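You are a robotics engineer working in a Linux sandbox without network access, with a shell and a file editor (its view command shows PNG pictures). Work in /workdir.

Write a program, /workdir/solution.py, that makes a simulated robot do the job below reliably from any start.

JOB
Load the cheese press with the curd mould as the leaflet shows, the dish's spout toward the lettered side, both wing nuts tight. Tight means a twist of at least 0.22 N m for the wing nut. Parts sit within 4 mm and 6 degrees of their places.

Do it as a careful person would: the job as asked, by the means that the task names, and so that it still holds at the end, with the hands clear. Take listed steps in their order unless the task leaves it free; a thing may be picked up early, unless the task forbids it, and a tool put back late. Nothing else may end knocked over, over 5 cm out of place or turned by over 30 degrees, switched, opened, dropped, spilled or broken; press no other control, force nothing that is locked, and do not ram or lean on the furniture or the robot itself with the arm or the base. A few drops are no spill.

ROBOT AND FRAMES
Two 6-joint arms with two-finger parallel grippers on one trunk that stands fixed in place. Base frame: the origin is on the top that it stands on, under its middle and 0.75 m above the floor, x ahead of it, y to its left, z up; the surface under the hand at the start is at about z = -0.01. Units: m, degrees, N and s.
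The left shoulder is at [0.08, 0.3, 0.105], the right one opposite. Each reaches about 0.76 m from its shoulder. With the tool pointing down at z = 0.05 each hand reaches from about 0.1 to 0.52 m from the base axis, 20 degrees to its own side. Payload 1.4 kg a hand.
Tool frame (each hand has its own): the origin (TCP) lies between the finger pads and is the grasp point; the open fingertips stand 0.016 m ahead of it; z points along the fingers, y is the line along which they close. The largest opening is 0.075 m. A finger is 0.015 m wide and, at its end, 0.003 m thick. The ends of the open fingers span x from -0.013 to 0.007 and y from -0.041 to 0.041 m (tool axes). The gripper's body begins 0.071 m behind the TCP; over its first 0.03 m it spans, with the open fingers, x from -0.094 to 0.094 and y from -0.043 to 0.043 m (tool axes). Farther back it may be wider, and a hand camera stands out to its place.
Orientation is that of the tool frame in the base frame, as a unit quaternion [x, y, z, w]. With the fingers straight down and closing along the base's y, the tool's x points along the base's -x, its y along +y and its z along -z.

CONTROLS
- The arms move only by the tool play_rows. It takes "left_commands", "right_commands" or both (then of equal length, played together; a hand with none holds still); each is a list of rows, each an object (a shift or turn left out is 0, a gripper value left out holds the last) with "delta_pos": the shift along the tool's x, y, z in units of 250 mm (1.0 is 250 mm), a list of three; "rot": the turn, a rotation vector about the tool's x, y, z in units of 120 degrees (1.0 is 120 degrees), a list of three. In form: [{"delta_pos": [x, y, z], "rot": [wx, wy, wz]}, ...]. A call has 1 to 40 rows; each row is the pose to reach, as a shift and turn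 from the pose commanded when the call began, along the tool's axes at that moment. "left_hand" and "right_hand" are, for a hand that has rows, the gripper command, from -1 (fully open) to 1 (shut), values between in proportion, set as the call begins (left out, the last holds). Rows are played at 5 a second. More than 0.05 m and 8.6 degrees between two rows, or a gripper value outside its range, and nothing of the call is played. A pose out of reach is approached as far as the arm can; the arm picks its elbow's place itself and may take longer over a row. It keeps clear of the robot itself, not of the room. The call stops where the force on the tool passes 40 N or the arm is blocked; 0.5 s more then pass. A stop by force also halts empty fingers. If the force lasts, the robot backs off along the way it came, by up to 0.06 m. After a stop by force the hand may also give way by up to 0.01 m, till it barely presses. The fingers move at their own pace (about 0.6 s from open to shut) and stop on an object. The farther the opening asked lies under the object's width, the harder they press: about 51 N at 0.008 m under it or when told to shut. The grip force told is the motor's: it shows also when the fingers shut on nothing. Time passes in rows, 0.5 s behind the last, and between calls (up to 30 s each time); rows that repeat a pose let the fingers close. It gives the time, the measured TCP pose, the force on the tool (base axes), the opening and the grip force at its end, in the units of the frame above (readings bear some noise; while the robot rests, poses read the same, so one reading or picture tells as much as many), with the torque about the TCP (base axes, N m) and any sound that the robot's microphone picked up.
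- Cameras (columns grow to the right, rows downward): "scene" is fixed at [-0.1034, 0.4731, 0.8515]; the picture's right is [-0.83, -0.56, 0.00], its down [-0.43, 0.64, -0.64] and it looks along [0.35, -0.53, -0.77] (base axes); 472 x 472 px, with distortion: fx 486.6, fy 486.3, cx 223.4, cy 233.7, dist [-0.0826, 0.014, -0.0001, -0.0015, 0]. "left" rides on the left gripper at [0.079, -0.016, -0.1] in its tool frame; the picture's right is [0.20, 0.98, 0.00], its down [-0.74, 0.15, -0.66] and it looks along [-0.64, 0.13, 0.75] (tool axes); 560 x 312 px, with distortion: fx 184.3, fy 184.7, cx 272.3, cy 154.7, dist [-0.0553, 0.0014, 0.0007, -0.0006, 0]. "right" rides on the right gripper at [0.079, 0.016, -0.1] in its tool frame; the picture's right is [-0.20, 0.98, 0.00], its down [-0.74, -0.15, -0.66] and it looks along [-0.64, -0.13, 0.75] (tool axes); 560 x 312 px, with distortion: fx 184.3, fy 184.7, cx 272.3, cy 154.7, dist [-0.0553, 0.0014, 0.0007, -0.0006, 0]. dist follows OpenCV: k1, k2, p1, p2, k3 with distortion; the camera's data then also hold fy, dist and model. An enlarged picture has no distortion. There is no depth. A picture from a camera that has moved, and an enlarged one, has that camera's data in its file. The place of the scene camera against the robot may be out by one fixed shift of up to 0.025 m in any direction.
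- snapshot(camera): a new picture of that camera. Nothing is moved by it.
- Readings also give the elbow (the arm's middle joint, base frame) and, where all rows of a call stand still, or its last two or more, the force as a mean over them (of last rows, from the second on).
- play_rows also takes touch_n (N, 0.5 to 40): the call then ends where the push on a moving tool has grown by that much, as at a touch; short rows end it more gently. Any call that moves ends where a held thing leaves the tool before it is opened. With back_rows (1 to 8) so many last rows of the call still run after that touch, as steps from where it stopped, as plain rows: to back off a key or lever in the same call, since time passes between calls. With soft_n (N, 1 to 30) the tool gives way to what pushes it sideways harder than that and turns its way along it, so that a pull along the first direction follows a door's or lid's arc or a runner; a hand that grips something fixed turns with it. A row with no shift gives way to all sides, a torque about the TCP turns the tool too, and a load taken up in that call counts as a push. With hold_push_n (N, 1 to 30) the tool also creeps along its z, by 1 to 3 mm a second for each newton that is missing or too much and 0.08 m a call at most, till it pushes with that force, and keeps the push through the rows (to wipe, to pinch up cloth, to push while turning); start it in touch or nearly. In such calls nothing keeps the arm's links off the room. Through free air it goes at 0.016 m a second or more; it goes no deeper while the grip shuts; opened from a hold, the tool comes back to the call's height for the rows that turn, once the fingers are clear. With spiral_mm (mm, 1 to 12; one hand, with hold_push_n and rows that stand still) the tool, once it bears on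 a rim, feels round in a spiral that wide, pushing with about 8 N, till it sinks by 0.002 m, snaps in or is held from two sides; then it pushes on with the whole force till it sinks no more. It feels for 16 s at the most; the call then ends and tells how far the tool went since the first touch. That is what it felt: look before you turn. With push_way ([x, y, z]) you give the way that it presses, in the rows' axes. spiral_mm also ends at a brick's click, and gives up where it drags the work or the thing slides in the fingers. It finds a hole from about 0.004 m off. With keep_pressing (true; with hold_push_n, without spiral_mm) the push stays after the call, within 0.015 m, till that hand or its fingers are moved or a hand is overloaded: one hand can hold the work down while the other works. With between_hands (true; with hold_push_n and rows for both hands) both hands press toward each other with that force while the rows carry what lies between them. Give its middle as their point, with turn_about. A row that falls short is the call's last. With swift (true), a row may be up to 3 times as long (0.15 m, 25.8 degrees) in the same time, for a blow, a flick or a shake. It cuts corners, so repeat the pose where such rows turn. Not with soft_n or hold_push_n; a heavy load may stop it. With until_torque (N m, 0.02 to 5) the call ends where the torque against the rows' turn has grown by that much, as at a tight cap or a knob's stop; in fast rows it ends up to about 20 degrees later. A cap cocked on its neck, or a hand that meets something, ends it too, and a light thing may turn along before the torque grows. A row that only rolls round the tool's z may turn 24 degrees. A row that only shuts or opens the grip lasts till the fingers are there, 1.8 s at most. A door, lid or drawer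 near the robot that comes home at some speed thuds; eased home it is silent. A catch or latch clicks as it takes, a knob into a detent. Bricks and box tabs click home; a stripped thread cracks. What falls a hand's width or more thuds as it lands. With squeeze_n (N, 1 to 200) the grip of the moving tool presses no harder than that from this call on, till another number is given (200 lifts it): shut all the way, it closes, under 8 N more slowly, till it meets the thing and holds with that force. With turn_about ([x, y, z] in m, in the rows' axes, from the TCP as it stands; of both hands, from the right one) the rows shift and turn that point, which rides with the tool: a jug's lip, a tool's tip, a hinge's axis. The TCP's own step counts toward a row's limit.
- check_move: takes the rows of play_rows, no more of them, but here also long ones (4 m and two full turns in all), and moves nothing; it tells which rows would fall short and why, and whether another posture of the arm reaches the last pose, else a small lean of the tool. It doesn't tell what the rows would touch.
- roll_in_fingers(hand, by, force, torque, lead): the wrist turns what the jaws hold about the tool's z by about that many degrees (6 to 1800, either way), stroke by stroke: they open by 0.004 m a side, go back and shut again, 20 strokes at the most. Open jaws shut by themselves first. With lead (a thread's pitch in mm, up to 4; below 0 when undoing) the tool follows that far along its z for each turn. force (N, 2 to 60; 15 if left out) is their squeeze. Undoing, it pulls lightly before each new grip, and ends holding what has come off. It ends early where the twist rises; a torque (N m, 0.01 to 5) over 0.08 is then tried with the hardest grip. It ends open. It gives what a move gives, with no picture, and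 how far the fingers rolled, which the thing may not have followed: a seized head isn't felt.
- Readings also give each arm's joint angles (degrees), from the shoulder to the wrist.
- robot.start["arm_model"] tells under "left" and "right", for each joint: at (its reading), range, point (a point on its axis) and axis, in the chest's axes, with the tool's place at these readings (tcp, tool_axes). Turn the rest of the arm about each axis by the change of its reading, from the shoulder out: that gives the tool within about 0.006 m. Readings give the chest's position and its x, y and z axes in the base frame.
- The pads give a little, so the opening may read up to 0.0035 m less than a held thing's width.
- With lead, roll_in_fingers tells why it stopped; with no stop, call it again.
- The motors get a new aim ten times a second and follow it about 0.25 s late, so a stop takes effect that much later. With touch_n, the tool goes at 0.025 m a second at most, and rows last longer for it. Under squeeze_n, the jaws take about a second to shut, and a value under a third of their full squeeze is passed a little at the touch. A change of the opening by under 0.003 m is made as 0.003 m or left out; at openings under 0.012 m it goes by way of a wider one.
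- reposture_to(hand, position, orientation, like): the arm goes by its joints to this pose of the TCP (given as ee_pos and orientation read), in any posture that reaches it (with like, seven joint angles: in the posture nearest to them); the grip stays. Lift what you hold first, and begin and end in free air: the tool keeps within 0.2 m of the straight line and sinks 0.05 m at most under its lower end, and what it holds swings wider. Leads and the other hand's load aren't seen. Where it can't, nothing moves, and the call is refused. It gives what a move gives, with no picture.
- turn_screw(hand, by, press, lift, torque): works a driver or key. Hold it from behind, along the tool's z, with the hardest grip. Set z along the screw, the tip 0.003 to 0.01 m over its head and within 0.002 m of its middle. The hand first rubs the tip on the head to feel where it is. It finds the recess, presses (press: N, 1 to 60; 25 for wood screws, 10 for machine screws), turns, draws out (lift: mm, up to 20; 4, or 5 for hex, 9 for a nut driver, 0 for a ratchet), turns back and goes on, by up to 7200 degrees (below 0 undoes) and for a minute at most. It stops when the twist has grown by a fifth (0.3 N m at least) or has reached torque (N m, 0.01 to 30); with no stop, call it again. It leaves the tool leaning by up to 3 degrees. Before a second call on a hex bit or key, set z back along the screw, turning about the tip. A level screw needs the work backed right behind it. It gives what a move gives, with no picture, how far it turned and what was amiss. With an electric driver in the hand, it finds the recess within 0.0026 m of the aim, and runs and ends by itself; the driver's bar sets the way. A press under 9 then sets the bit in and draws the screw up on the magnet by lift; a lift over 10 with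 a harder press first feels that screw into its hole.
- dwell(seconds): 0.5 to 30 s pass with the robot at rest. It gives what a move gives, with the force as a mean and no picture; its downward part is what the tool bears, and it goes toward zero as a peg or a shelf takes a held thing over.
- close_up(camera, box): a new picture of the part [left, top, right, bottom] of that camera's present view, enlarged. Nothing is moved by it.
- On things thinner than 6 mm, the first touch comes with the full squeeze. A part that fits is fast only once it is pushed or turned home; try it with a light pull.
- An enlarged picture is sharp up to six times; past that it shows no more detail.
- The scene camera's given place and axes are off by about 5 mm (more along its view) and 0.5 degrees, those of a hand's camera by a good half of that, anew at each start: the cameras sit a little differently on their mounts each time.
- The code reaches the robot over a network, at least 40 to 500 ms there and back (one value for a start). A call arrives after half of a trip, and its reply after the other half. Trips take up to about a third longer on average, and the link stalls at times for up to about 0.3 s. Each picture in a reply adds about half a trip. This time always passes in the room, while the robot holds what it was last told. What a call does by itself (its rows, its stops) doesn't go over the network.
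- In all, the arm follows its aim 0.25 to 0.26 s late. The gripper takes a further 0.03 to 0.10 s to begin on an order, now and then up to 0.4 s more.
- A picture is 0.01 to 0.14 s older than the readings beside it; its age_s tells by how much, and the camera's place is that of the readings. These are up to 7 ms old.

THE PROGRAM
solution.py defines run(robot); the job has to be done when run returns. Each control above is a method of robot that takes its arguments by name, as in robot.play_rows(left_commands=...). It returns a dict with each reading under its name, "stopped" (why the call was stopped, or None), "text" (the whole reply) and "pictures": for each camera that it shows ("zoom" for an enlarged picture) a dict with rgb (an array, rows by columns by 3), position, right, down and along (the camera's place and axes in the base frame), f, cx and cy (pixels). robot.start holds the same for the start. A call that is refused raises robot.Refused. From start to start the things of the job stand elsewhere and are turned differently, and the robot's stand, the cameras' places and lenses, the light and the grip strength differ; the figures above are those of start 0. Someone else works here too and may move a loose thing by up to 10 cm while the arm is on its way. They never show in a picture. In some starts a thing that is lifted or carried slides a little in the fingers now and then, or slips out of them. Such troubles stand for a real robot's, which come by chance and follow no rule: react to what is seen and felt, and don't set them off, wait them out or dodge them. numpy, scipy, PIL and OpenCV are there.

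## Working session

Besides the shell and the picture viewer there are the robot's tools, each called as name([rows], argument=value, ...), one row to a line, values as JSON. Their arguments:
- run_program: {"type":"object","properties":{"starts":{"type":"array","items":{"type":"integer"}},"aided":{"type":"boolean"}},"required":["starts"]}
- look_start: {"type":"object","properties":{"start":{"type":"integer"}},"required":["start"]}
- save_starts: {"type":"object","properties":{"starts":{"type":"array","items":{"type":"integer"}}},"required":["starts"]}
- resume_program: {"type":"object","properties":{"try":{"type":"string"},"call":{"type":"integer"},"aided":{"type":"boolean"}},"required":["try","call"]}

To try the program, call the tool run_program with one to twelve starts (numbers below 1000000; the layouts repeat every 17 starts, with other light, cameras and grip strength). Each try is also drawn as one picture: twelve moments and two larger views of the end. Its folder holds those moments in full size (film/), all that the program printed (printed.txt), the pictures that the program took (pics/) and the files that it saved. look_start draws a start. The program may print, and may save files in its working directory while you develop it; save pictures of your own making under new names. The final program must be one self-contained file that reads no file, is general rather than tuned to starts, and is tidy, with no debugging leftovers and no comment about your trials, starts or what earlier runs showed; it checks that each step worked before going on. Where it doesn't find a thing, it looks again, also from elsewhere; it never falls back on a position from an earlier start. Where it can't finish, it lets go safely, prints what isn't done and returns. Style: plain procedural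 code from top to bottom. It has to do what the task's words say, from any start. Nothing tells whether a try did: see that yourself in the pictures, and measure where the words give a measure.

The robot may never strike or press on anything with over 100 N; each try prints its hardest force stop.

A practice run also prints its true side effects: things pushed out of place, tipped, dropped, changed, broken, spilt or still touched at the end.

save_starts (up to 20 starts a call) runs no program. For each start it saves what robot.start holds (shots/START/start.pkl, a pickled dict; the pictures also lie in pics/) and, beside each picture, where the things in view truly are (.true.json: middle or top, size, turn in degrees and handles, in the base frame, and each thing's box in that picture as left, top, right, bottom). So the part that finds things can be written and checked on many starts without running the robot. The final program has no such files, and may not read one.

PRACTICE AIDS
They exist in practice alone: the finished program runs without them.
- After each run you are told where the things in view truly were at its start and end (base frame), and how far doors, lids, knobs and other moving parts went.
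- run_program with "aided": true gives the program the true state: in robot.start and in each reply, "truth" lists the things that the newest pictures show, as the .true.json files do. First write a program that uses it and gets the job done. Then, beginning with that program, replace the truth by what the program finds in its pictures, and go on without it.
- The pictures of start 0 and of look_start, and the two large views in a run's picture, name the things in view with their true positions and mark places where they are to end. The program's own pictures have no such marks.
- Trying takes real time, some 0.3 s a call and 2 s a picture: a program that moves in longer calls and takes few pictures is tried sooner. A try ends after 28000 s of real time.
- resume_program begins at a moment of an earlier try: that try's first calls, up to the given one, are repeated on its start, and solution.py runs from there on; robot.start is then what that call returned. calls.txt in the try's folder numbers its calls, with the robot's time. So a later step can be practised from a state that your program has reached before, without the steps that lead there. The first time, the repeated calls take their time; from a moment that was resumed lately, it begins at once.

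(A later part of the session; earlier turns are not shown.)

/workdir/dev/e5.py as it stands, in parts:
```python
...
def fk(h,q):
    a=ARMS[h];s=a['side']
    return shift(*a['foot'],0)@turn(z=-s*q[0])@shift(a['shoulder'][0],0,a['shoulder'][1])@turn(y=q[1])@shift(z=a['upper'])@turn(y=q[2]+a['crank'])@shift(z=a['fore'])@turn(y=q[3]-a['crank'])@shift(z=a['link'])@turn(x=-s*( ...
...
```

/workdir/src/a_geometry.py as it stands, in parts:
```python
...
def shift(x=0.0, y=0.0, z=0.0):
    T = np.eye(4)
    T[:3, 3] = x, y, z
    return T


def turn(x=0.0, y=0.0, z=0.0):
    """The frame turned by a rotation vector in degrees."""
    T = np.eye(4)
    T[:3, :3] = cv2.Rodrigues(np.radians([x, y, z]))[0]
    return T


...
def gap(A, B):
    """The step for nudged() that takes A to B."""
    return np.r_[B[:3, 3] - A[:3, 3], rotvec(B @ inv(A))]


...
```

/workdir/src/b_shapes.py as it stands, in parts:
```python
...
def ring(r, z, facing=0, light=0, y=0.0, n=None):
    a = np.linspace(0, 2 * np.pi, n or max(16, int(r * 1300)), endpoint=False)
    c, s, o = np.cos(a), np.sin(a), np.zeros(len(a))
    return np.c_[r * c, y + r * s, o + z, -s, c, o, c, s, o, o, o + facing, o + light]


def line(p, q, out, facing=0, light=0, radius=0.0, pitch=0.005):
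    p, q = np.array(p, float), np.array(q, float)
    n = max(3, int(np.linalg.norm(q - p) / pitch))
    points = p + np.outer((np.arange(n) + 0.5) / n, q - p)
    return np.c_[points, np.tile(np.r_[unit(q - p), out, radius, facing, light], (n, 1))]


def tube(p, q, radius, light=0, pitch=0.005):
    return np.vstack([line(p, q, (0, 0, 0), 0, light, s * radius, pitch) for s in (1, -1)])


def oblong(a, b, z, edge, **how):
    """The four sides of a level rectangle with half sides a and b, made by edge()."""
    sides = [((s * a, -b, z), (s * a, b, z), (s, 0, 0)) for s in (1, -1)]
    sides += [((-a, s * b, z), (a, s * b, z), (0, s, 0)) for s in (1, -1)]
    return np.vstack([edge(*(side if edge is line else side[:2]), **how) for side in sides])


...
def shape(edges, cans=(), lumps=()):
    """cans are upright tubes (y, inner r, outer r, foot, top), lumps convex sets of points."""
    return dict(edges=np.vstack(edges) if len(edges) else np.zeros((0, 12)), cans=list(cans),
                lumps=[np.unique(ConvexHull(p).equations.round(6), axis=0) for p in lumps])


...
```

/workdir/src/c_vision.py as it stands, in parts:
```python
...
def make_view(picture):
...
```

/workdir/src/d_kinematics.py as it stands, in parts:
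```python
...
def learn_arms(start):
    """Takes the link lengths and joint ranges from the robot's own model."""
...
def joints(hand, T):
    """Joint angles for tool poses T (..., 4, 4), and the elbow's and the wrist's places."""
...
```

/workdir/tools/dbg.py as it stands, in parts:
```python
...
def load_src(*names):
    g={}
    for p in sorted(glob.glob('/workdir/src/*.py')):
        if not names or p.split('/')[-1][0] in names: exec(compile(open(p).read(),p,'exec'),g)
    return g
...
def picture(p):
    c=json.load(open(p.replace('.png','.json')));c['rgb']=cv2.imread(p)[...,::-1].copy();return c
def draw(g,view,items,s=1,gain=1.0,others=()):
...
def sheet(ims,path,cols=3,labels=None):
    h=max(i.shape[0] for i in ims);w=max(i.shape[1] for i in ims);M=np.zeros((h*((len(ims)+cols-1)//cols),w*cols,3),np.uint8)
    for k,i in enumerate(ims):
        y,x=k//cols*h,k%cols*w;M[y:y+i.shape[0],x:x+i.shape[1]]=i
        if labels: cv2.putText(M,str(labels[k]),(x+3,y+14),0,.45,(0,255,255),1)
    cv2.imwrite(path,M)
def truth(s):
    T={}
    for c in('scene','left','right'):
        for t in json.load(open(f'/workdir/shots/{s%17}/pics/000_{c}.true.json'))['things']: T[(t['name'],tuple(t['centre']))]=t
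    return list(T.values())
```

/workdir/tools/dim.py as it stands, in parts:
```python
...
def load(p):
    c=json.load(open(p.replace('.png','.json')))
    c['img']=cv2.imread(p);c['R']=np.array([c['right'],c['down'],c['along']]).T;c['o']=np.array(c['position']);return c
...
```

```bash
cd /workdir; cat > /tmp/g.py <<'E'
import sys;sys.path.insert(0,'tools')
from dbg import *
g=load_src();globals().update(g)
exec(open('dev/e5.py').read().split('def run')[0])
def P(r,h):
    T=np.eye(4);T[:3,:3]=Rotation.from_quat(r[h+'_orientation']).as_matrix();T[:3,3]=r[h+'_ee_pos'];return T
for s in (11,12):
    L=pickle.load(open(f'runs/007_start{s}/log.pkl','rb'));learn_arms(L[0][1])
    D={'left':[],'right':[]}
    for k,(t,r,p) in enumerate(L[1:]):
        h='left' if r['cmd'][1,3]>0 else 'right'
        q=joints(h,P(r,h))[0];c=joints(h,r['cmd'])[0]
        J=np.stack([gap(fk(h,q),fk(h,q+1e-3*e))*[1,1,1,*[np.pi/180]*3]/np.radians(1e-3) for e in np.eye(6)],1)
        tau=J.T@np.r_[r[h+'_contact_force'],r[h+'_wrist_torque']]
        D[h].append((t,c-q,tau))
        if s==11 and h=='left' and ((t=='ramp' and k%3==0) or t!='ramp' and k<66): print(t,(c-q).round(2),tau.round(2),(gap(r['cmd'],P(r,h))[:3]*1e3).round(1))
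    for h in D:
        E=np.array([d[1] for d in D[h]]);Tq=np.array([d[2] for d in D[h]])
        print(s,h)
        for j in range(6):
            a=np.polyfit(Tq[:,j],E[:,j],1);print('  j',j,'deg/Nm %.2f off %.2f res %.2f'%(a[0],a[1],np.std(E[:,j]-np.polyval(a,Tq[:,j]))),end='')
            for t in('rand','dither'):
                e=np.array([d[1][j] for d in D[h] if d[0]==t]);print('  %s %.2f+-%.2f'%(t,e.mean(),e.std()),end='')
            print()
E
python3 /tmp/g.py
```

```text
go [-0.16 -0.55  0.53  0.76  0.61 -0.48] [ 0.42 -0.45 -1.03 -0.65 -0.31  0.07] [ 5.7 -2.9  0.3]
ramp [ 0.08  0.03 -0.28  0.92  0.49 -0.04] [-0.03  0.16  0.25  0.05 -0.04 -0.01] [ 3.  -1.1 -0.8]
ramp [ 0.57  0.63 -0.81  0.68  0.74  0.63] [-0.3   0.35  1.27  0.85  0.19 -0.07] [-0.5  1.  -0.7]
ramp [ 0.57  1.07 -1.37  0.94  0.62  0.62] [-0.18  0.38  1.51  1.02  0.06 -0.04] [-1.8  1.4 -1.2]
ramp [ 0.56  1.05 -1.18  1.03  0.64  0.69] [-0.23  0.4   1.53  1.05  0.08 -0.07] [-0.9  1.3 -0.4]
ramp [ 0.22  0.94 -1.08  0.65  0.21  0.16] [-0.24  0.49  1.3   0.73  0.14 -0.1 ] [-2.   0.6 -0.5]
ramp [-0.13  0.1  -0.17 -0.15 -0.35 -0.33] [-0.24  0.37  0.8   0.39  0.15  0.02] [-1.3  0.2 -0.3]
ramp [-0.41 -0.56  0.52 -0.9  -0.61 -0.32] [ 0.43  0.21 -0.33 -0.46 -0.28  0.13] [-1.3 -0.4 -0.3]
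ramp [-0.31 -0.75  0.57 -0.78 -0.52 -0.42] [ 0.08 -0.36 -1.38 -0.89 -0.05  0.04] [-0.4 -0.3 -0.9]
ramp [-0.12 -0.78  0.74 -0.96 -0.47 -0.32] [ 0.34 -0.2  -1.08 -0.8  -0.19  0.09] [-0.6  0.6 -0.3]
ramp [-0.55 -1.15  1.   -1.15 -0.67 -0.71] [ 0.13 -0.25 -1.28 -0.93 -0.09  0.06] [-0.  -1.2 -0.9]
ramp [-0.64 -0.88  0.62 -0.77 -0.74 -0.55] [ 0.28 -0.22 -0.84 -0.53 -0.17  0.09] [ 0.  -1.3 -1.3]
ramp [-0.52 -0.79  0.43 -0.87 -0.58 -0.8 ] [ 0.07 -0.26 -1.17 -0.83 -0.09  0.1 ] [-1.1 -1.4 -1.9]
ramp [-0.52 -0.48  0.1  -0.45 -0.41 -0.68] [ 0.46 -0.52 -1.26 -0.67 -0.23  0.07] [-0.8 -1.8 -1.9]
ramp [ 0.04  0.17 -0.66  0.29  0.16 -0.09] [ 0.15  0.38  0.48  0.08 -0.1   0.01] [-1.  -0.4 -2.2]
ramp [ 0.27  0.93 -1.27  0.92  0.45  0.44] [-0.24  0.4   1.35  0.87  0.14 -0.07] [-1.4  0.2 -1.5]
ramp [ 0.7   0.9  -1.38  1.02  0.97  0.92] [-0.08  0.23  0.86  0.55  0.05 -0.07] [-1.2  1.2 -2. ]
ramp [ 0.68  1.28 -1.89  1.35  0.52  0.6 ] [ 0.12  0.58  1.65  0.96 -0.08 -0.03] [-2.   2.1 -2.6]
dwell [ 0.7   1.28 -1.89  1.35  0.53  0.62] [-0.03  0.5   1.37  0.8   0.01 -0.06] [-2.   2.2 -2.6]
dwell [ 0.7   1.28 -1.89  1.35  0.53  0.62] [-0.21  0.56  1.4   0.75  0.1  -0.07] [-2.   2.2 -2.6]
dwell [ 0.68  1.28 -1.89  1.35  0.52  0.6 ] [-0.22  0.42  1.44  0.91  0.17 -0.11] [-2.   2.1 -2.6]
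dwell [ 0.68  1.28 -1.89  1.35  0.52  0.6 ] [-0.16  0.36  1.17  0.72  0.1  -0.12] [-2.   2.1 -2.6]
rand [ 0.64  0.3   0.41  0.74 -0.65  0.9 ] [-0.15 -0.32 -0.47 -0.21  0.1  -0.07] [4.1 5.5 3.1]
rand [ 0.64  0.97 -1.27 -0.91 -0.34 -0.66] [-0.24  0.74  1.39  0.71  0.17  0.03] [-8.6  4.9 -1.7]
dither [ 0.    0.4  -0.66 -0.24 -0.18 -0.18] [ 0.14 -0.05  0.27  0.33 -0.08  0.09] [-3.6  0.9 -1.3]
rand [-0.15 -0.7  -1.59  0.18  0.31 -0.32] [ 0.21  0.49  0.76  0.32 -0.15  0.08] [ -1.4  -2.3 -10.8]
rand [ 0.51  0.72  0.8   0.6  -0.59  0.68] [-0.31 -0.44 -0.53 -0.14  0.23 -0.08] [4.4 4.5 6.3]
dither [ 0.11  0.36 -0.04 -0.2  -0.13 -0.05] [ 0.26 -0.08 -0.01  0.06 -0.11  0.02] [-1.4  0.9  1.4]
rand [ 0.48 -1.   -0.86 -1.08  0.6  -0.59] [-0.15  0.38  0.58  0.3   0.07  0.05] [-5.1  0.6 -9.2]
rand [-0.62 -1.01  0.54  0.85  0.7   0.4 ] [ 0.22 -0.4  -1.07 -0.69 -0.16 -0.03] [ 7.3 -3.9 -1.6]
dither [-0.19 -0.65  0.29 -0.19  0.09 -0.13] [ 0.31 -0.07 -0.88 -0.73 -0.2   0.07] [ 1.3 -1.1 -1.5]
rand [ 0.45 -0.25  1.02  0.52 -0.75  1.16] [-0.27 -0.27 -0.83 -0.56  0.16 -0.03] [5.4 5.4 2.8]
11 left
  j 0 deg/Nm -1.38 off 0.08 res 0.32  rand 0.16+-0.53  dither -0.10+-0.14
  j 1 deg/Nm 1.66 off -0.11 res 0.54  rand -0.17+-0.84  dither -0.01+-0.38
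  j 2 deg/Nm -0.77 off -0.23 res 0.35  rand -0.13+-0.95  dither -0.15+-0.30
  j 3 deg/Nm 0.77 off 0.10 res 0.65  rand 0.01+-0.76  dither -0.18+-0.12
  j 4 deg/Nm 1.55 off 0.05 res 0.54  rand -0.07+-0.77  dither -0.15+-0.17
  j 5 deg/Nm -6.58 off 0.02 res 0.34  rand 0.06+-0.84  dither -0.14+-0.07
11 right
  j 0 deg/Nm -0.96 off 0.04 res 0.26  rand 0.07+-0.38  dither -0.03+-0.10
  j 1 deg/Nm -0.17 off -0.21 res 0.77  rand -0.08+-0.87  dither -0.38+-0.42
  j 2 deg/Nm -0.88 off 0.06 res 0.51  rand -0.07+-0.99  dither 0.34+-0.21
  j 3 deg/Nm -0.08 off -0.27 res 0.56  rand -0.19+-0.68  dither -0.33+-0.11
  j 4 deg/Nm -0.67 off -0.11 res 0.71  rand -0.09+-0.87  dither -0.25+-0.11
  j 5 deg/Nm -10.48 off 0.09 res 0.76  rand -0.10+-1.18  dither -0.13+-0.16
12 left
  j 0 deg/Nm -1.42 off 0.02 res 0.30  rand 0.18+-0.53  dither -0.13+-0.14
  j 1 deg/Nm 1.48 off -0.14 res 0.51  rand -0.01+-0.78  dither -0.09+-0.30
  j 2 deg/Nm -0.80 off -0.11 res 0.29  rand -0.20+-1.03  dither -0.09+-0.40
  j 3 deg/Nm 0.66 off 0.01 res 0.65  rand -0.02+-0.84  dither -0.31+-0.17
  j 4 deg/Nm 1.68 off -0.04 res 0.69  rand -0.21+-0.93  dither -0.34+-0.22
  j 5 deg/Nm -6.67 off 0.04 res 0.39  rand 0.15+-0.97  dither -0.09+-0.16
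12 right
  j 0 deg/Nm -1.33 off 0.11 res 0.18  rand 0.10+-0.38  dither -0.10+-0.11
  j 1 deg/Nm 0.06 off -0.24 res 0.68  rand -0.09+-0.78  dither -0.42+-0.30
  j 2 deg/Nm -0.86 off -0.06 res 0.35  rand -0.17+-0.98  dither 0.30+-0.45
  j 3 deg/Nm -0.35 off -0.29 res 0.70  rand -0.20+-0.89  dither -0.39+-0.22
  j 4 deg/Nm 0.25 off -0.02 res 0.63  rand 0.05+-0.75  dither -0.26+-0.11
  j 5 deg/Nm -6.39 off 0.03 res 0.67  rand -0.02+-0.97  dither -0.11+-0.07
```

```bash
cd /workdir
cat > /tmp/g.py <<'E'
import sys;sys.path.insert(0,'tools')
from dbg import *
g=load_src();globals().update(g)
ims=[]
pole=shape([ring(.055,0),ring(.055,.04),tube((0,0,.08),(0,0,.9),.02,pitch=.02)])
foot=shape([oblong(.1,.036,.02,line),ring(.04,.06),ring(.04,.13)])
a,b,H=.21,.0965,.265
leaf=shape([line((-b,-a,0),(-b,a,0),(-1,0,0)),line((.0,-a,H),(.0,a,H),(1,0,0))]+[line((-b,s*a,0),(0.0,s*a,H),(0,s,0)) for s in(1,-1)]+[line((b,s*a,0),(0.0,s*a,H),(0,s,0)) for s in(1,-1)])
for s in (10,9,12,5):
    v=make_view(picture(f'shots/{s}/pics/000_scene.png'))
    t=[t for t in truth(s) if 'leaf' in t['name']][0];z=t['foot_top_z'][0]
    ims.append(draw(g,v,[(pole,shift(0,0,z)),(foot,shift(.06,.3,z)),(foot,shift(.06,-.3,z)),(leaf,shift(*t['centre'][:2],z)@turn(z=t['yaw']+90))],1.5))
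sheet(ims,'/tmp/a.png',2)
E
python3 /tmp/g.py
```

```text
(no output)
```

View /tmp/a.png

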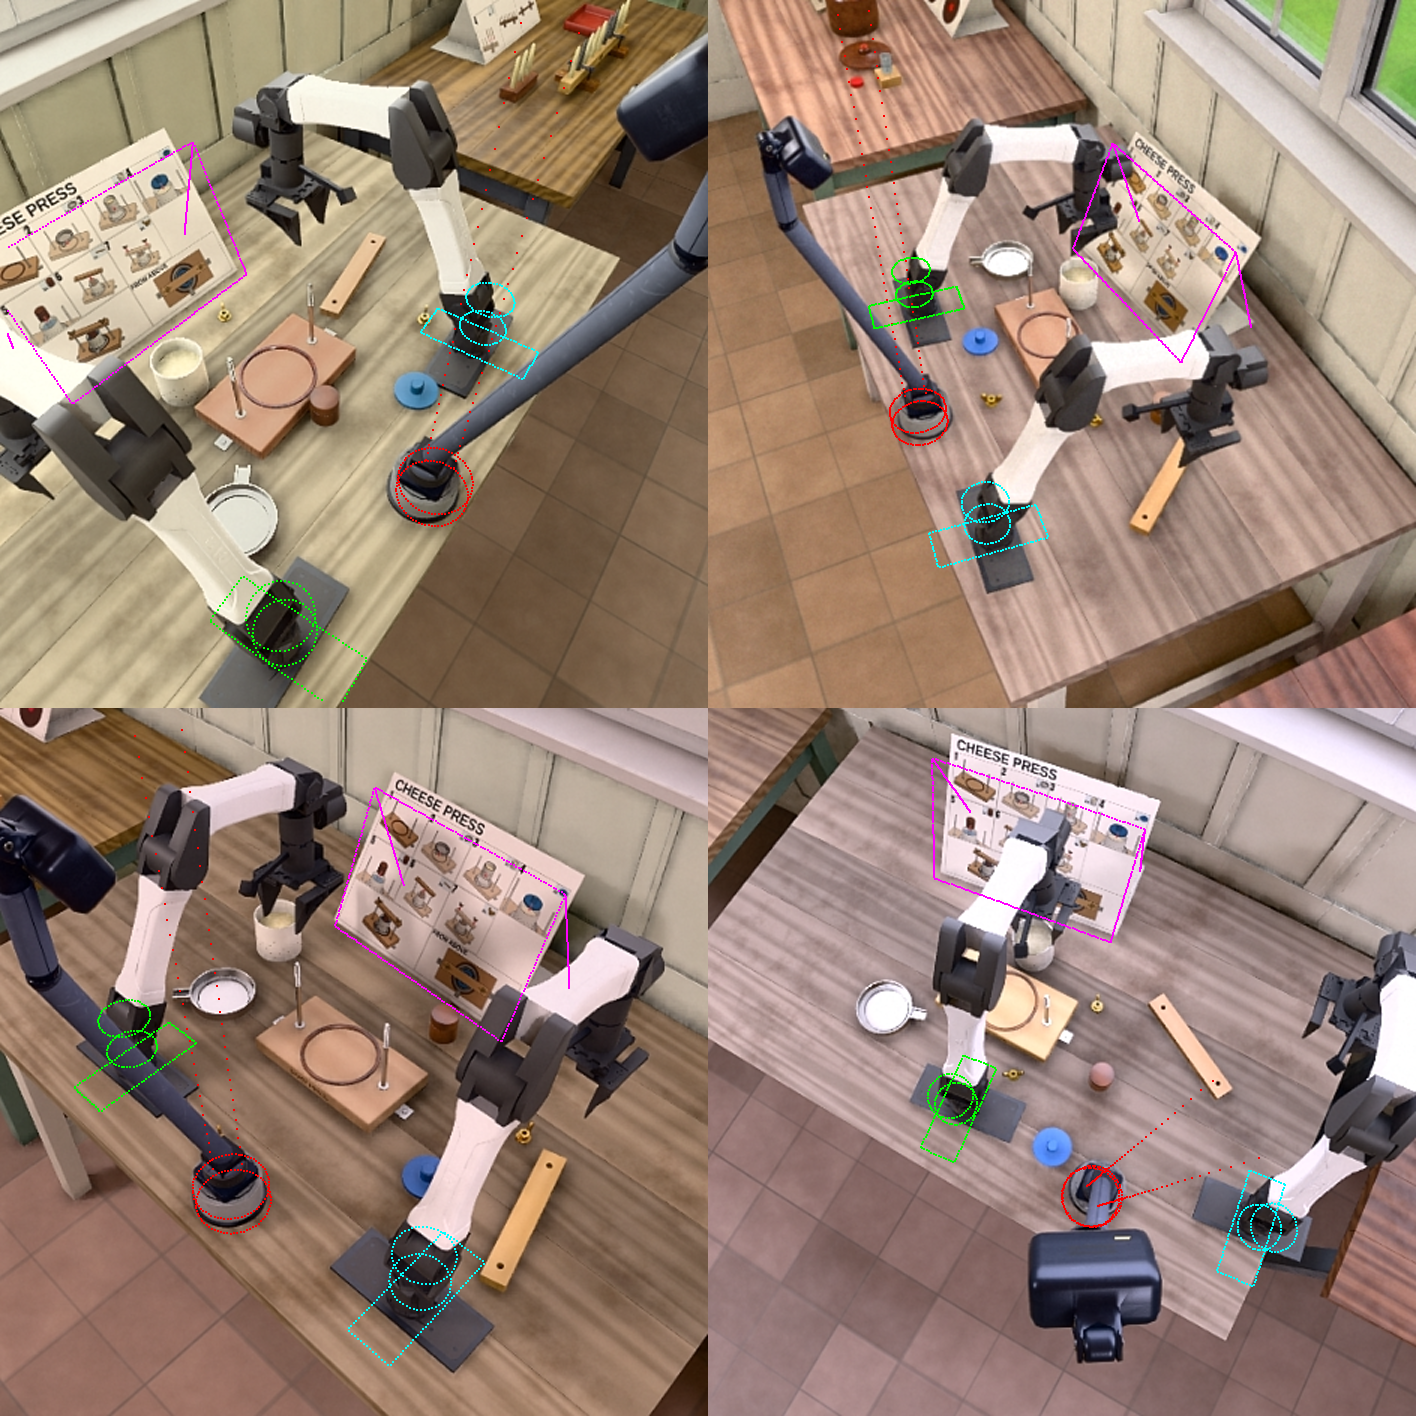

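```bash
cd /workdir && ls -la . src dev tools runs
```

```text
.:
total 68
drwxr-xr-x  9 agent agent  4096 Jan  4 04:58 .
drwxr-xr-x 22 root  root   4096 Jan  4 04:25 ..
drwxr-xr-x  2 agent agent  4096 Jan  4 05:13 dev
drwxr-xr-x  2 agent agent  4096 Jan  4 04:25 pics
drwxr-xr-x 11 agent agent  4096 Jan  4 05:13 runs
drwxr-xr-x 19 agent agent  4096 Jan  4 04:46 shots
-rw-r--r--  1 agent agent 25835 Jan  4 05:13 solution.py
drwxr-xr-x  2 agent agent  4096 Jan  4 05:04 src
drwxr-xr-x  3 agent agent  4096 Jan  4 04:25 start0
drwxr-xr-x  2 agent agent  4096 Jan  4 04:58 tools

dev:
total 36
drwxr-xr-x 2 agent agent 4096 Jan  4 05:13 .
drwxr-xr-x 9 agent agent 4096 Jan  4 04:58 ..
-rw-r--r-- 1 agent agent 1861 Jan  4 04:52 base0.py
-rw-r--r-- 1 agent agent 1546 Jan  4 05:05 base1.py
-rw-r--r-- 1 agent agent 1381 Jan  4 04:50 e1.py
-rw-r--r-- 1 agent agent  396 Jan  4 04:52 e2.py
-rw-r--r-- 1 agent agent 1752 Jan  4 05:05 e3.py
-rw-r--r-- 1 agent agent 1098 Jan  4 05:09 e4.py
-rw-r--r-- 1 agent agent 1481 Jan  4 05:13 e5.py

runs:
total 44
drwxr-xr-x 11 agent agent 4096 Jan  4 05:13 .
drwxr-xr-x  9 agent agent 4096 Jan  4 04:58 ..
drwxr-xr-x  4 agent agent 4096 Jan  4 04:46 002_start0
drwxr-xr-x  4 agent agent 4096 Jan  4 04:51 003_start0
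drwxr-xr-x  4 agent agent 4096 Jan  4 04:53 004_start11
drwxr-xr-x  4 agent agent 4096 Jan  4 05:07 005_start11
drwxr-xr-x  4 agent agent 4096 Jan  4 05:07 005_start12
drwxr-xr-x  4 agent agent 4096 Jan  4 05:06 005_start4
drwxr-xr-x  4 agent agent 4096 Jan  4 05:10 006_start13
drwxr-xr-x  4 agent agent 4096 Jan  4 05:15 007_start11
drwxr-xr-x  4 agent agent 4096 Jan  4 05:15 007_start12

src:
total 36
drwxr-xr-x 2 agent agent  4096 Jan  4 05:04 .
drwxr-xr-x 9 agent agent  4096 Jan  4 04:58 ..
-rw-r--r-- 1 agent agent  1905 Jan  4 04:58 a_geometry.py
-rw-r--r-- 1 agent agent  6776 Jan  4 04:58 b_shapes.py
-rw-r--r-- 1 agent agent 10498 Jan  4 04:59 c_vision.py
-rw-r--r-- 1 agent agent  3629 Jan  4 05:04 d_kinematics.py

tools:
total 24
drwxr-xr-x 2 agent agent 4096 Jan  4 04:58 .
drwxr-xr-x 9 agent agent 4096 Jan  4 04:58 ..
-rw-r--r-- 1 agent agent 1548 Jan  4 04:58 dbg.py
-rw-r--r-- 1 agent agent 2884 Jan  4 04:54 dim.py
-rw-r--r-- 1 agent agent 1562 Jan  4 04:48 kin.py
-rw-r--r-- 1 agent agent  711 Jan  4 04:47 mont.py
```

```bash
cd /workdir && cat src/a_geometry.py src/b_shapes.py src/d_kinematics.py
```

```text
"""Loads the cheese press: dish, mould, follower, block, bar and two wing nuts.

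Every part has a small model of its edges. The scene camera finds the parts on
the table; the hand cameras fit the models again from close by, so that each
grip and each placing is steered by what the hand itself sees.
"""
import cv2
import numpy as np
from scipy.spatial import ConvexHull
from scipy.spatial.transform import Rotation

# ---------------------------------------------------------------- frames

UP = np.array([0.0, 0.0, 1.0])
DOWN = np.diag([-1.0, 1.0, -1.0, 1.0])


def shift(x=0.0, y=0.0, z=0.0):
    T = np.eye(4)
    T[:3, 3] = x, y, z
    return T


def turn(x=0.0, y=0.0, z=0.0):
    """The frame turned by a rotation vector in degrees."""
    T = np.eye(4)
    T[:3, :3] = cv2.Rodrigues(np.radians([x, y, z]))[0]
    return T


def inv(T):
    U = np.eye(4)
    U[:3, :3] = T[:3, :3].T
    U[:3, 3] = -T[:3, :3].T @ T[:3, 3]
    return U


def carry(T, points):
    return np.asarray(points) @ T[:3, :3].T + T[:3, 3]


def rotvec(T):
    return Rotation.from_matrix(T[:3, :3]).as_rotvec(degrees=True)


def yaw_of(T):
    return np.degrees(np.arctan2(T[1, 0] - T[0, 1], T[0, 0] + T[1, 1]))


def tilt_of(T):
    return np.degrees(np.arccos(np.clip(T[2, 2], -1, 1)))


def upright(T, z=None):
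    """The frame T stood level, at height z if given."""
    return shift(T[0, 3], T[1, 3], T[2, 3] if z is None else z) @ turn(z=yaw_of(T))


def nudged(T, step):
    """T moved about its own origin by a shift (m) and a turn (degrees) in the outer axes."""
    U = turn(*step[3:]) @ T
    U[:3, 3] = T[:3, 3] + step[:3]
    return U


def gap(A, B):
    """The step for nudged() that takes A to B."""
    return np.r_[B[:3, 3] - A[:3, 3], rotvec(B @ inv(A))]


def wrap(angle):
    return (angle + 180) % 360 - 180


def unit(v):
    return v / np.maximum(np.linalg.norm(v, axis=-1, keepdims=True), 1e-12)


# ---------------------------------------------------------------- shapes
# A part's frame lies in the middle of its foot, z up. An edge is a set of rows
# (point, tangent, outward direction, radius, facing, light):
#   radius  above 0 for the axis of a round body whose two contours are meant
#   facing  1 or -1 if it shows only where its outward side faces the eye or faces away
#   light   1 or -1 if the outer or the inner side is known to be the lighter one

BASE_TOP, ROD_TOP, ROD_Y = 0.030, 0.170, 0.095


def ring(r, z, facing=0, light=0, y=0.0, n=None):
    a = np.linspace(0, 2 * np.pi, n or max(16, int(r * 1300)), endpoint=False)
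    c, s, o = np.cos(a), np.sin(a), np.zeros(len(a))
    return np.c_[r * c, y + r * s, o + z, -s, c, o, c, s, o, o, o + facing, o + light]


def line(p, q, out, facing=0, light=0, radius=0.0, pitch=0.005):
    p, q = np.array(p, float), np.array(q, float)
    n = max(3, int(np.linalg.norm(q - p) / pitch))
    points = p + np.outer((np.arange(n) + 0.5) / n, q - p)
    return np.c_[points, np.tile(np.r_[unit(q - p), out, radius, facing, light], (n, 1))]


def tube(p, q, radius, light=0, pitch=0.005):
    return np.vstack([line(p, q, (0, 0, 0), 0, light, s * radius, pitch) for s in (1, -1)])


def oblong(a, b, z, edge, **how):
    """The four sides of a level rectangle with half sides a and b, made by edge()."""
    sides = [((s * a, -b, z), (s * a, b, z), (s, 0, 0)) for s in (1, -1)]
    sides += [((-a, s * b, z), (a, s * b, z), (0, s, 0)) for s in (1, -1)]
    return np.vstack([edge(*(side if edge is line else side[:2]), **how) for side in sides])


def corners(xs, ys, zs):
    return np.array([(x, y, z) for x in xs for y in ys for z in zs], float)


def shape(edges, cans=(), lumps=()):
    """cans are upright tubes (y, inner r, outer r, foot, top), lumps convex sets of points."""
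    return dict(edges=np.vstack(edges) if len(edges) else np.zeros((0, 12)), cans=list(cans),
                lumps=[np.unique(ConvexHull(p).equations.round(6), axis=0) for p in lumps])


def wing_edges():
    corner = [(0.0135, 0.003), (0.0215, 0.013), (0.0215, 0.018), (0.019, 0.0225), (0.0145, 0.0235), (0.009, 0.015)]
    edges = []
    for s in (1, -1):
        for (r0, z0), (r1, z1) in zip(corner, corner[1:]):
            edges.append(tube((s * (r0 - 0.001), 0, z0), (s * (r1 - 0.001), 0, z1), 0.002, pitch=0.002))
    return edges


RODS = (ROD_Y, -ROD_Y)
SHAPES = dict(
    press=shape(
        [oblong(0.067, 0.127, 0.027, tube, radius=0.003),
         oblong(0.069, 0.129, 0.029, line, facing=1, light=-1, pitch=0.012),
         ring(0.066, 0.034, -1), ring(0.0592, 0.034, 1), ring(0.0592, 0.030, -1, -1), ring(0.066, 0.030, 1, 1)]
        + [ring(0.0085, 0.032, y=y) for y in RODS]
        + [tube((0, y, 0.04), (0, y, 0.168), 0.004) for y in RODS]
        + [ring(0.003, ROD_TOP, light=-1, y=y) for y in RODS],
        [(y, 0, 0.0038, 0.03, 0.169) for y in RODS],
        [corners((-0.068, 0.068), (-0.128, 0.128), (0, 0.0285))]),
    dish=shape(
        [ring(0.058, 0.020, light=-1), ring(0.0562, 0.020, light=1), ring(0.0445, 0.0025, -1, -1),
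         ring(0.045, 0.007, -1, 1), ring(0.058, 0.0025, 1)]
        + [line((0.060, s * y, 0.020), (0.088, s * y, 0.020), (0, s, 0), light=k, pitch=0.002)
           for s in (1, -1) for y, k in ((0.011, -1), (0.009, 1))],
        [(0, 0.0565, 0.0578, 0, 0.0197), (0, 0, 0.0578, 0, 0.002)],
        [corners((0.058, 0.088), (-0.0105, 0.0105), (0.011, 0.019))]),
    mould=shape(
        [ring(0.0425, 0.080, light=-1), ring(0.040, 0.080, light=1), ring(0.0425, 0.001, 1),
         tube((0, 0, 0.004), (0, 0, 0.078), 0.0425)],
        [(0, 0.0403, 0.0422, 0, 0.0797), (0, 0, 0.0422, 0, 0.052)]),
    follower=shape(
        [ring(0.038, 0.008, light=0), ring(0.038, 0.0015, 1), ring(0.009, 0.028, light=-1),
         ring(0.011, 0.008, 1, 1), tube((0, 0, 0.010), (0, 0, 0.026), 0.011, 1, 0.003)],
        [(0, 0, 0.0377, 0, 0.0077), (0, 0, 0.0107, 0, 0.026)]),
    block=shape(
        [ring(0.0237, 0.050, n=60), ring(0.024, 0.0005, 1, n=60), tube((0, 0, 0.002), (0, 0, 0.048), 0.024, pitch=0.003)],
        [(0, 0, 0.0235, 0, 0.0495)]),
    bar=shape(
        [oblong(0.019, 0.120, 0.018, line, light=0, pitch=0.004), oblong(0.019, 0.120, 0.0, line, facing=1, pitch=0.008)]
        + [ring(0.005, 0.018, light=1, y=y, n=20) for y in RODS],
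        [], [corners((-0.0187, 0.0187), (-0.1197, 0.1197), (0, 0.0177))]),
    nut=shape(
        [ring(0.0042, 0.013, light=1, n=24), ring(0.0078, 0.013, light=-1, n=24), ring(0.012, 0.002, -1, n=32),
         ring(0.012, 0.0, 1, n=32)] + wing_edges(),
        [(0, 0, 0.0076, 0, 0.0127), (0, 0, 0.0117, 0, 0.0017)],
        [np.array([(s * r, y, z) for y in (-0.0015, 0.0015) for r, z in
                   ((0.008, 0.003), (0.013, 0.003), (0.0205, 0.013), (0.019, 0.0215), (0.0145, 0.0225), (0.008, 0.013))])
         for s in (1, -1)]))


def outline(body, eye):
    """Points, tangents, outward directions and light sides of the edges as seen from eye."""
    e = body['edges']
    P, along, out = e[:, :3].copy(), e[:, 3:6], e[:, 6:9].copy()
    k = e[:, 9] != 0
    sight = eye - P[k]
    sight -= along[k] * np.sum(sight * along[k], 1, keepdims=True)
    lean = np.minimum(np.abs(e[k, 9:10]) / np.linalg.norm(sight, axis=1, keepdims=True), 0.99)
    out[k] = np.sign(e[k, 9:10]) * np.cross(along[k], unit(sight)) * np.sqrt(1 - lean ** 2) + unit(sight) * lean
    P[k] += np.abs(e[k, 9:10]) * out[k]
    shown = e[:, 10] * np.sum(out * (eye - P), 1) >= 0
    shown &= ~hidden(body, eye, P)
    return P[shown], along[shown], out[shown], e[shown, 11]


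def hidden(body, eye, P):
    """Which of the points P the body hides from eye (all in the body's frame)."""
    ray = eye - P
    ray = np.where(np.abs(ray) < 1e-9, 1e-9, ray)
    result = np.zeros(len(P), bool)
    for y, inner, outer, foot, top in body['cans']:
        slab = np.sort([(foot - P[:, 2]) / ray[:, 2], (top - P[:, 2]) / ray[:, 2]], axis=0)
        off = P[:, :2] - (0, y)
        a = np.sum(ray[:, :2] ** 2, 1)
        mid = -np.sum(off * ray[:, :2], 1) / a
        miss = np.sum(off ** 2, 1) / a - mid ** 2
        wide, narrow = (np.sqrt(np.maximum(r * r / a - miss, 0)) for r in (outer, inner))
        first = np.maximum(np.maximum(slab[0], mid - wide), 0)
        last = np.minimum(np.minimum(slab[1], mid + wide), 1)
        result |= (first < last) & ((first < mid - narrow) | (last > mid + narrow))
    for planes in body['lumps']:
        rate = ray @ planes[:, :3].T
        cut = -(P @ planes[:, :3].T + planes[:, 3]) / np.where(np.abs(rate) < 1e-12, 1e-12, rate)
        first = np.maximum(np.where(rate < 0, cut, 0).max(1), 0)
        last = np.minimum(np.where(rate >= 0, cut, 1).min(1), 1)
        result |= first < last
    return result


# ---------------------------------------------------------------- the arms' reach

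HANDS = ('left', 'right')
ARMS = {}


def learn_arms(start):
    """Takes the link lengths and joint ranges from the robot's own model."""
    for hand in HANDS:
        model = start['arm_model'][hand]
        point = np.array(model['point']) + start['chest position']
        tcp = np.array(model['tcp']) + start['chest position']
        axes, bend_axis = np.array(model['tool_axes']), np.array(model['axis'][5])
        wrist = point[5] + bend_axis * ((point[6] - point[5]) @ bend_axis)
        fore = point[4] - point[3]
        ARMS[hand] = dict(
            foot=point[0, :2], shoulder=(np.linalg.norm(point[1, :2] - point[0, :2]), point[1, 2]),
            upper=np.linalg.norm(point[3] - point[1]), fore=np.linalg.norm(fore),
            crank=np.degrees(np.arctan2(np.hypot(*fore[:2]), fore[2])) - model['at'][1] - model['at'][3],
            link=np.linalg.norm(wrist - point[4]), wrist=axes @ (wrist - tcp),
            range=np.array(model['range'])[[0, 1, 3, 4, 5, 6]], side=1 if hand == 'left' else -1)


def joints(hand, T):
    """Joint angles for tool poses T (..., 4, 4), and the elbow's and the wrist's places."""
    arm = ARMS[hand]
    W = T[..., :3, :3] @ arm['wrist'] + T[..., :3, 3]
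    away = W[..., :2] - arm['foot']
    radius = np.linalg.norm(away, axis=-1)
    out = np.concatenate([away / radius[..., None], 0 * W[..., :1]], -1)
    across = np.cross(UP, out)
    x, y, z = (T[..., :3, k] for k in range(3))
    pitch = np.arctan2(np.sum(z * out, -1), z[..., 2]) % (2 * np.pi)
    bend = np.arcsin(np.clip(np.sum(z * across, -1), -1, 1))
    roll = np.arctan2(np.sum(x * across, -1), np.sum(y * across, -1))
    r = radius - arm['link'] * np.sin(pitch) - arm['shoulder'][0]
    h = W[..., 2] - arm['link'] * np.cos(pitch) - arm['shoulder'][1]
    a, b = arm['upper'], arm['fore']
    stretch = (r * r + h * h - a * a - b * b) / (2 * a * b)
    elbow = np.arccos(np.clip(stretch, -1, 1))
    lift = np.arctan2(r, h) - np.arctan2(b * np.sin(elbow), a + b * np.cos(elbow))
    side, crank = arm['side'], np.radians(arm['crank'])
    q = np.degrees(np.stack([-side * np.arctan2(out[..., 1], out[..., 0]), lift, elbow - crank,
                             pitch - lift - elbow + crank, np.pi / 2 + side * bend, -side * roll], -1))
    q[..., 2] -= 200 * np.maximum(stretch - 0.93, 0)
    foot = np.r_[arm['foot'], arm['shoulder'][1]]
    at_elbow = foot + out * (arm['shoulder'][0] + a * np.sin(lift))[..., None] + UP * (a * np.cos(lift))[..., None]
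    at_wrist = foot + out * (arm['shoulder'][0] + r)[..., None] + UP * h[..., None]
    return q, at_elbow, at_wrist


def spare(hand, T):
    """By how many degrees each joint stays within its range at the tool poses T."""
    q = joints(hand, T)[0]
    low, high = ARMS[hand]['range'].T
    return np.minimum(q - low - (0, 0, 14, 0, 0, 0), high - q)


def bearing(hand, p):
    d = np.asarray(p)[..., :2] - ARMS[hand]['foot']
    return np.degrees(np.arctan2(d[..., 1], d[..., 0]))


def leaned(hand, T, about=None, room=2.0):
    """T, tipped outward about a point as far as the wrist needs to reach it."""
    about = T[:3, 3] if about is None else about
    way = np.radians(bearing(hand, carry(T, ARMS[hand]['wrist'])))
    angles = np.radians(np.arange(0, 60.1, 0.5))
    tips = np.tile(np.eye(4), (len(angles), 1, 1))
    tips[:, :3, :3] = Rotation.from_rotvec(np.outer(angles, (np.sin(way), -np.cos(way), 0))).as_matrix()
    poses = shift(*about) @ tips @ shift(*-about) @ T
    return poses[np.argmax(np.minimum(spare(hand, poses)[:, 2:4].min(1), room))]
```

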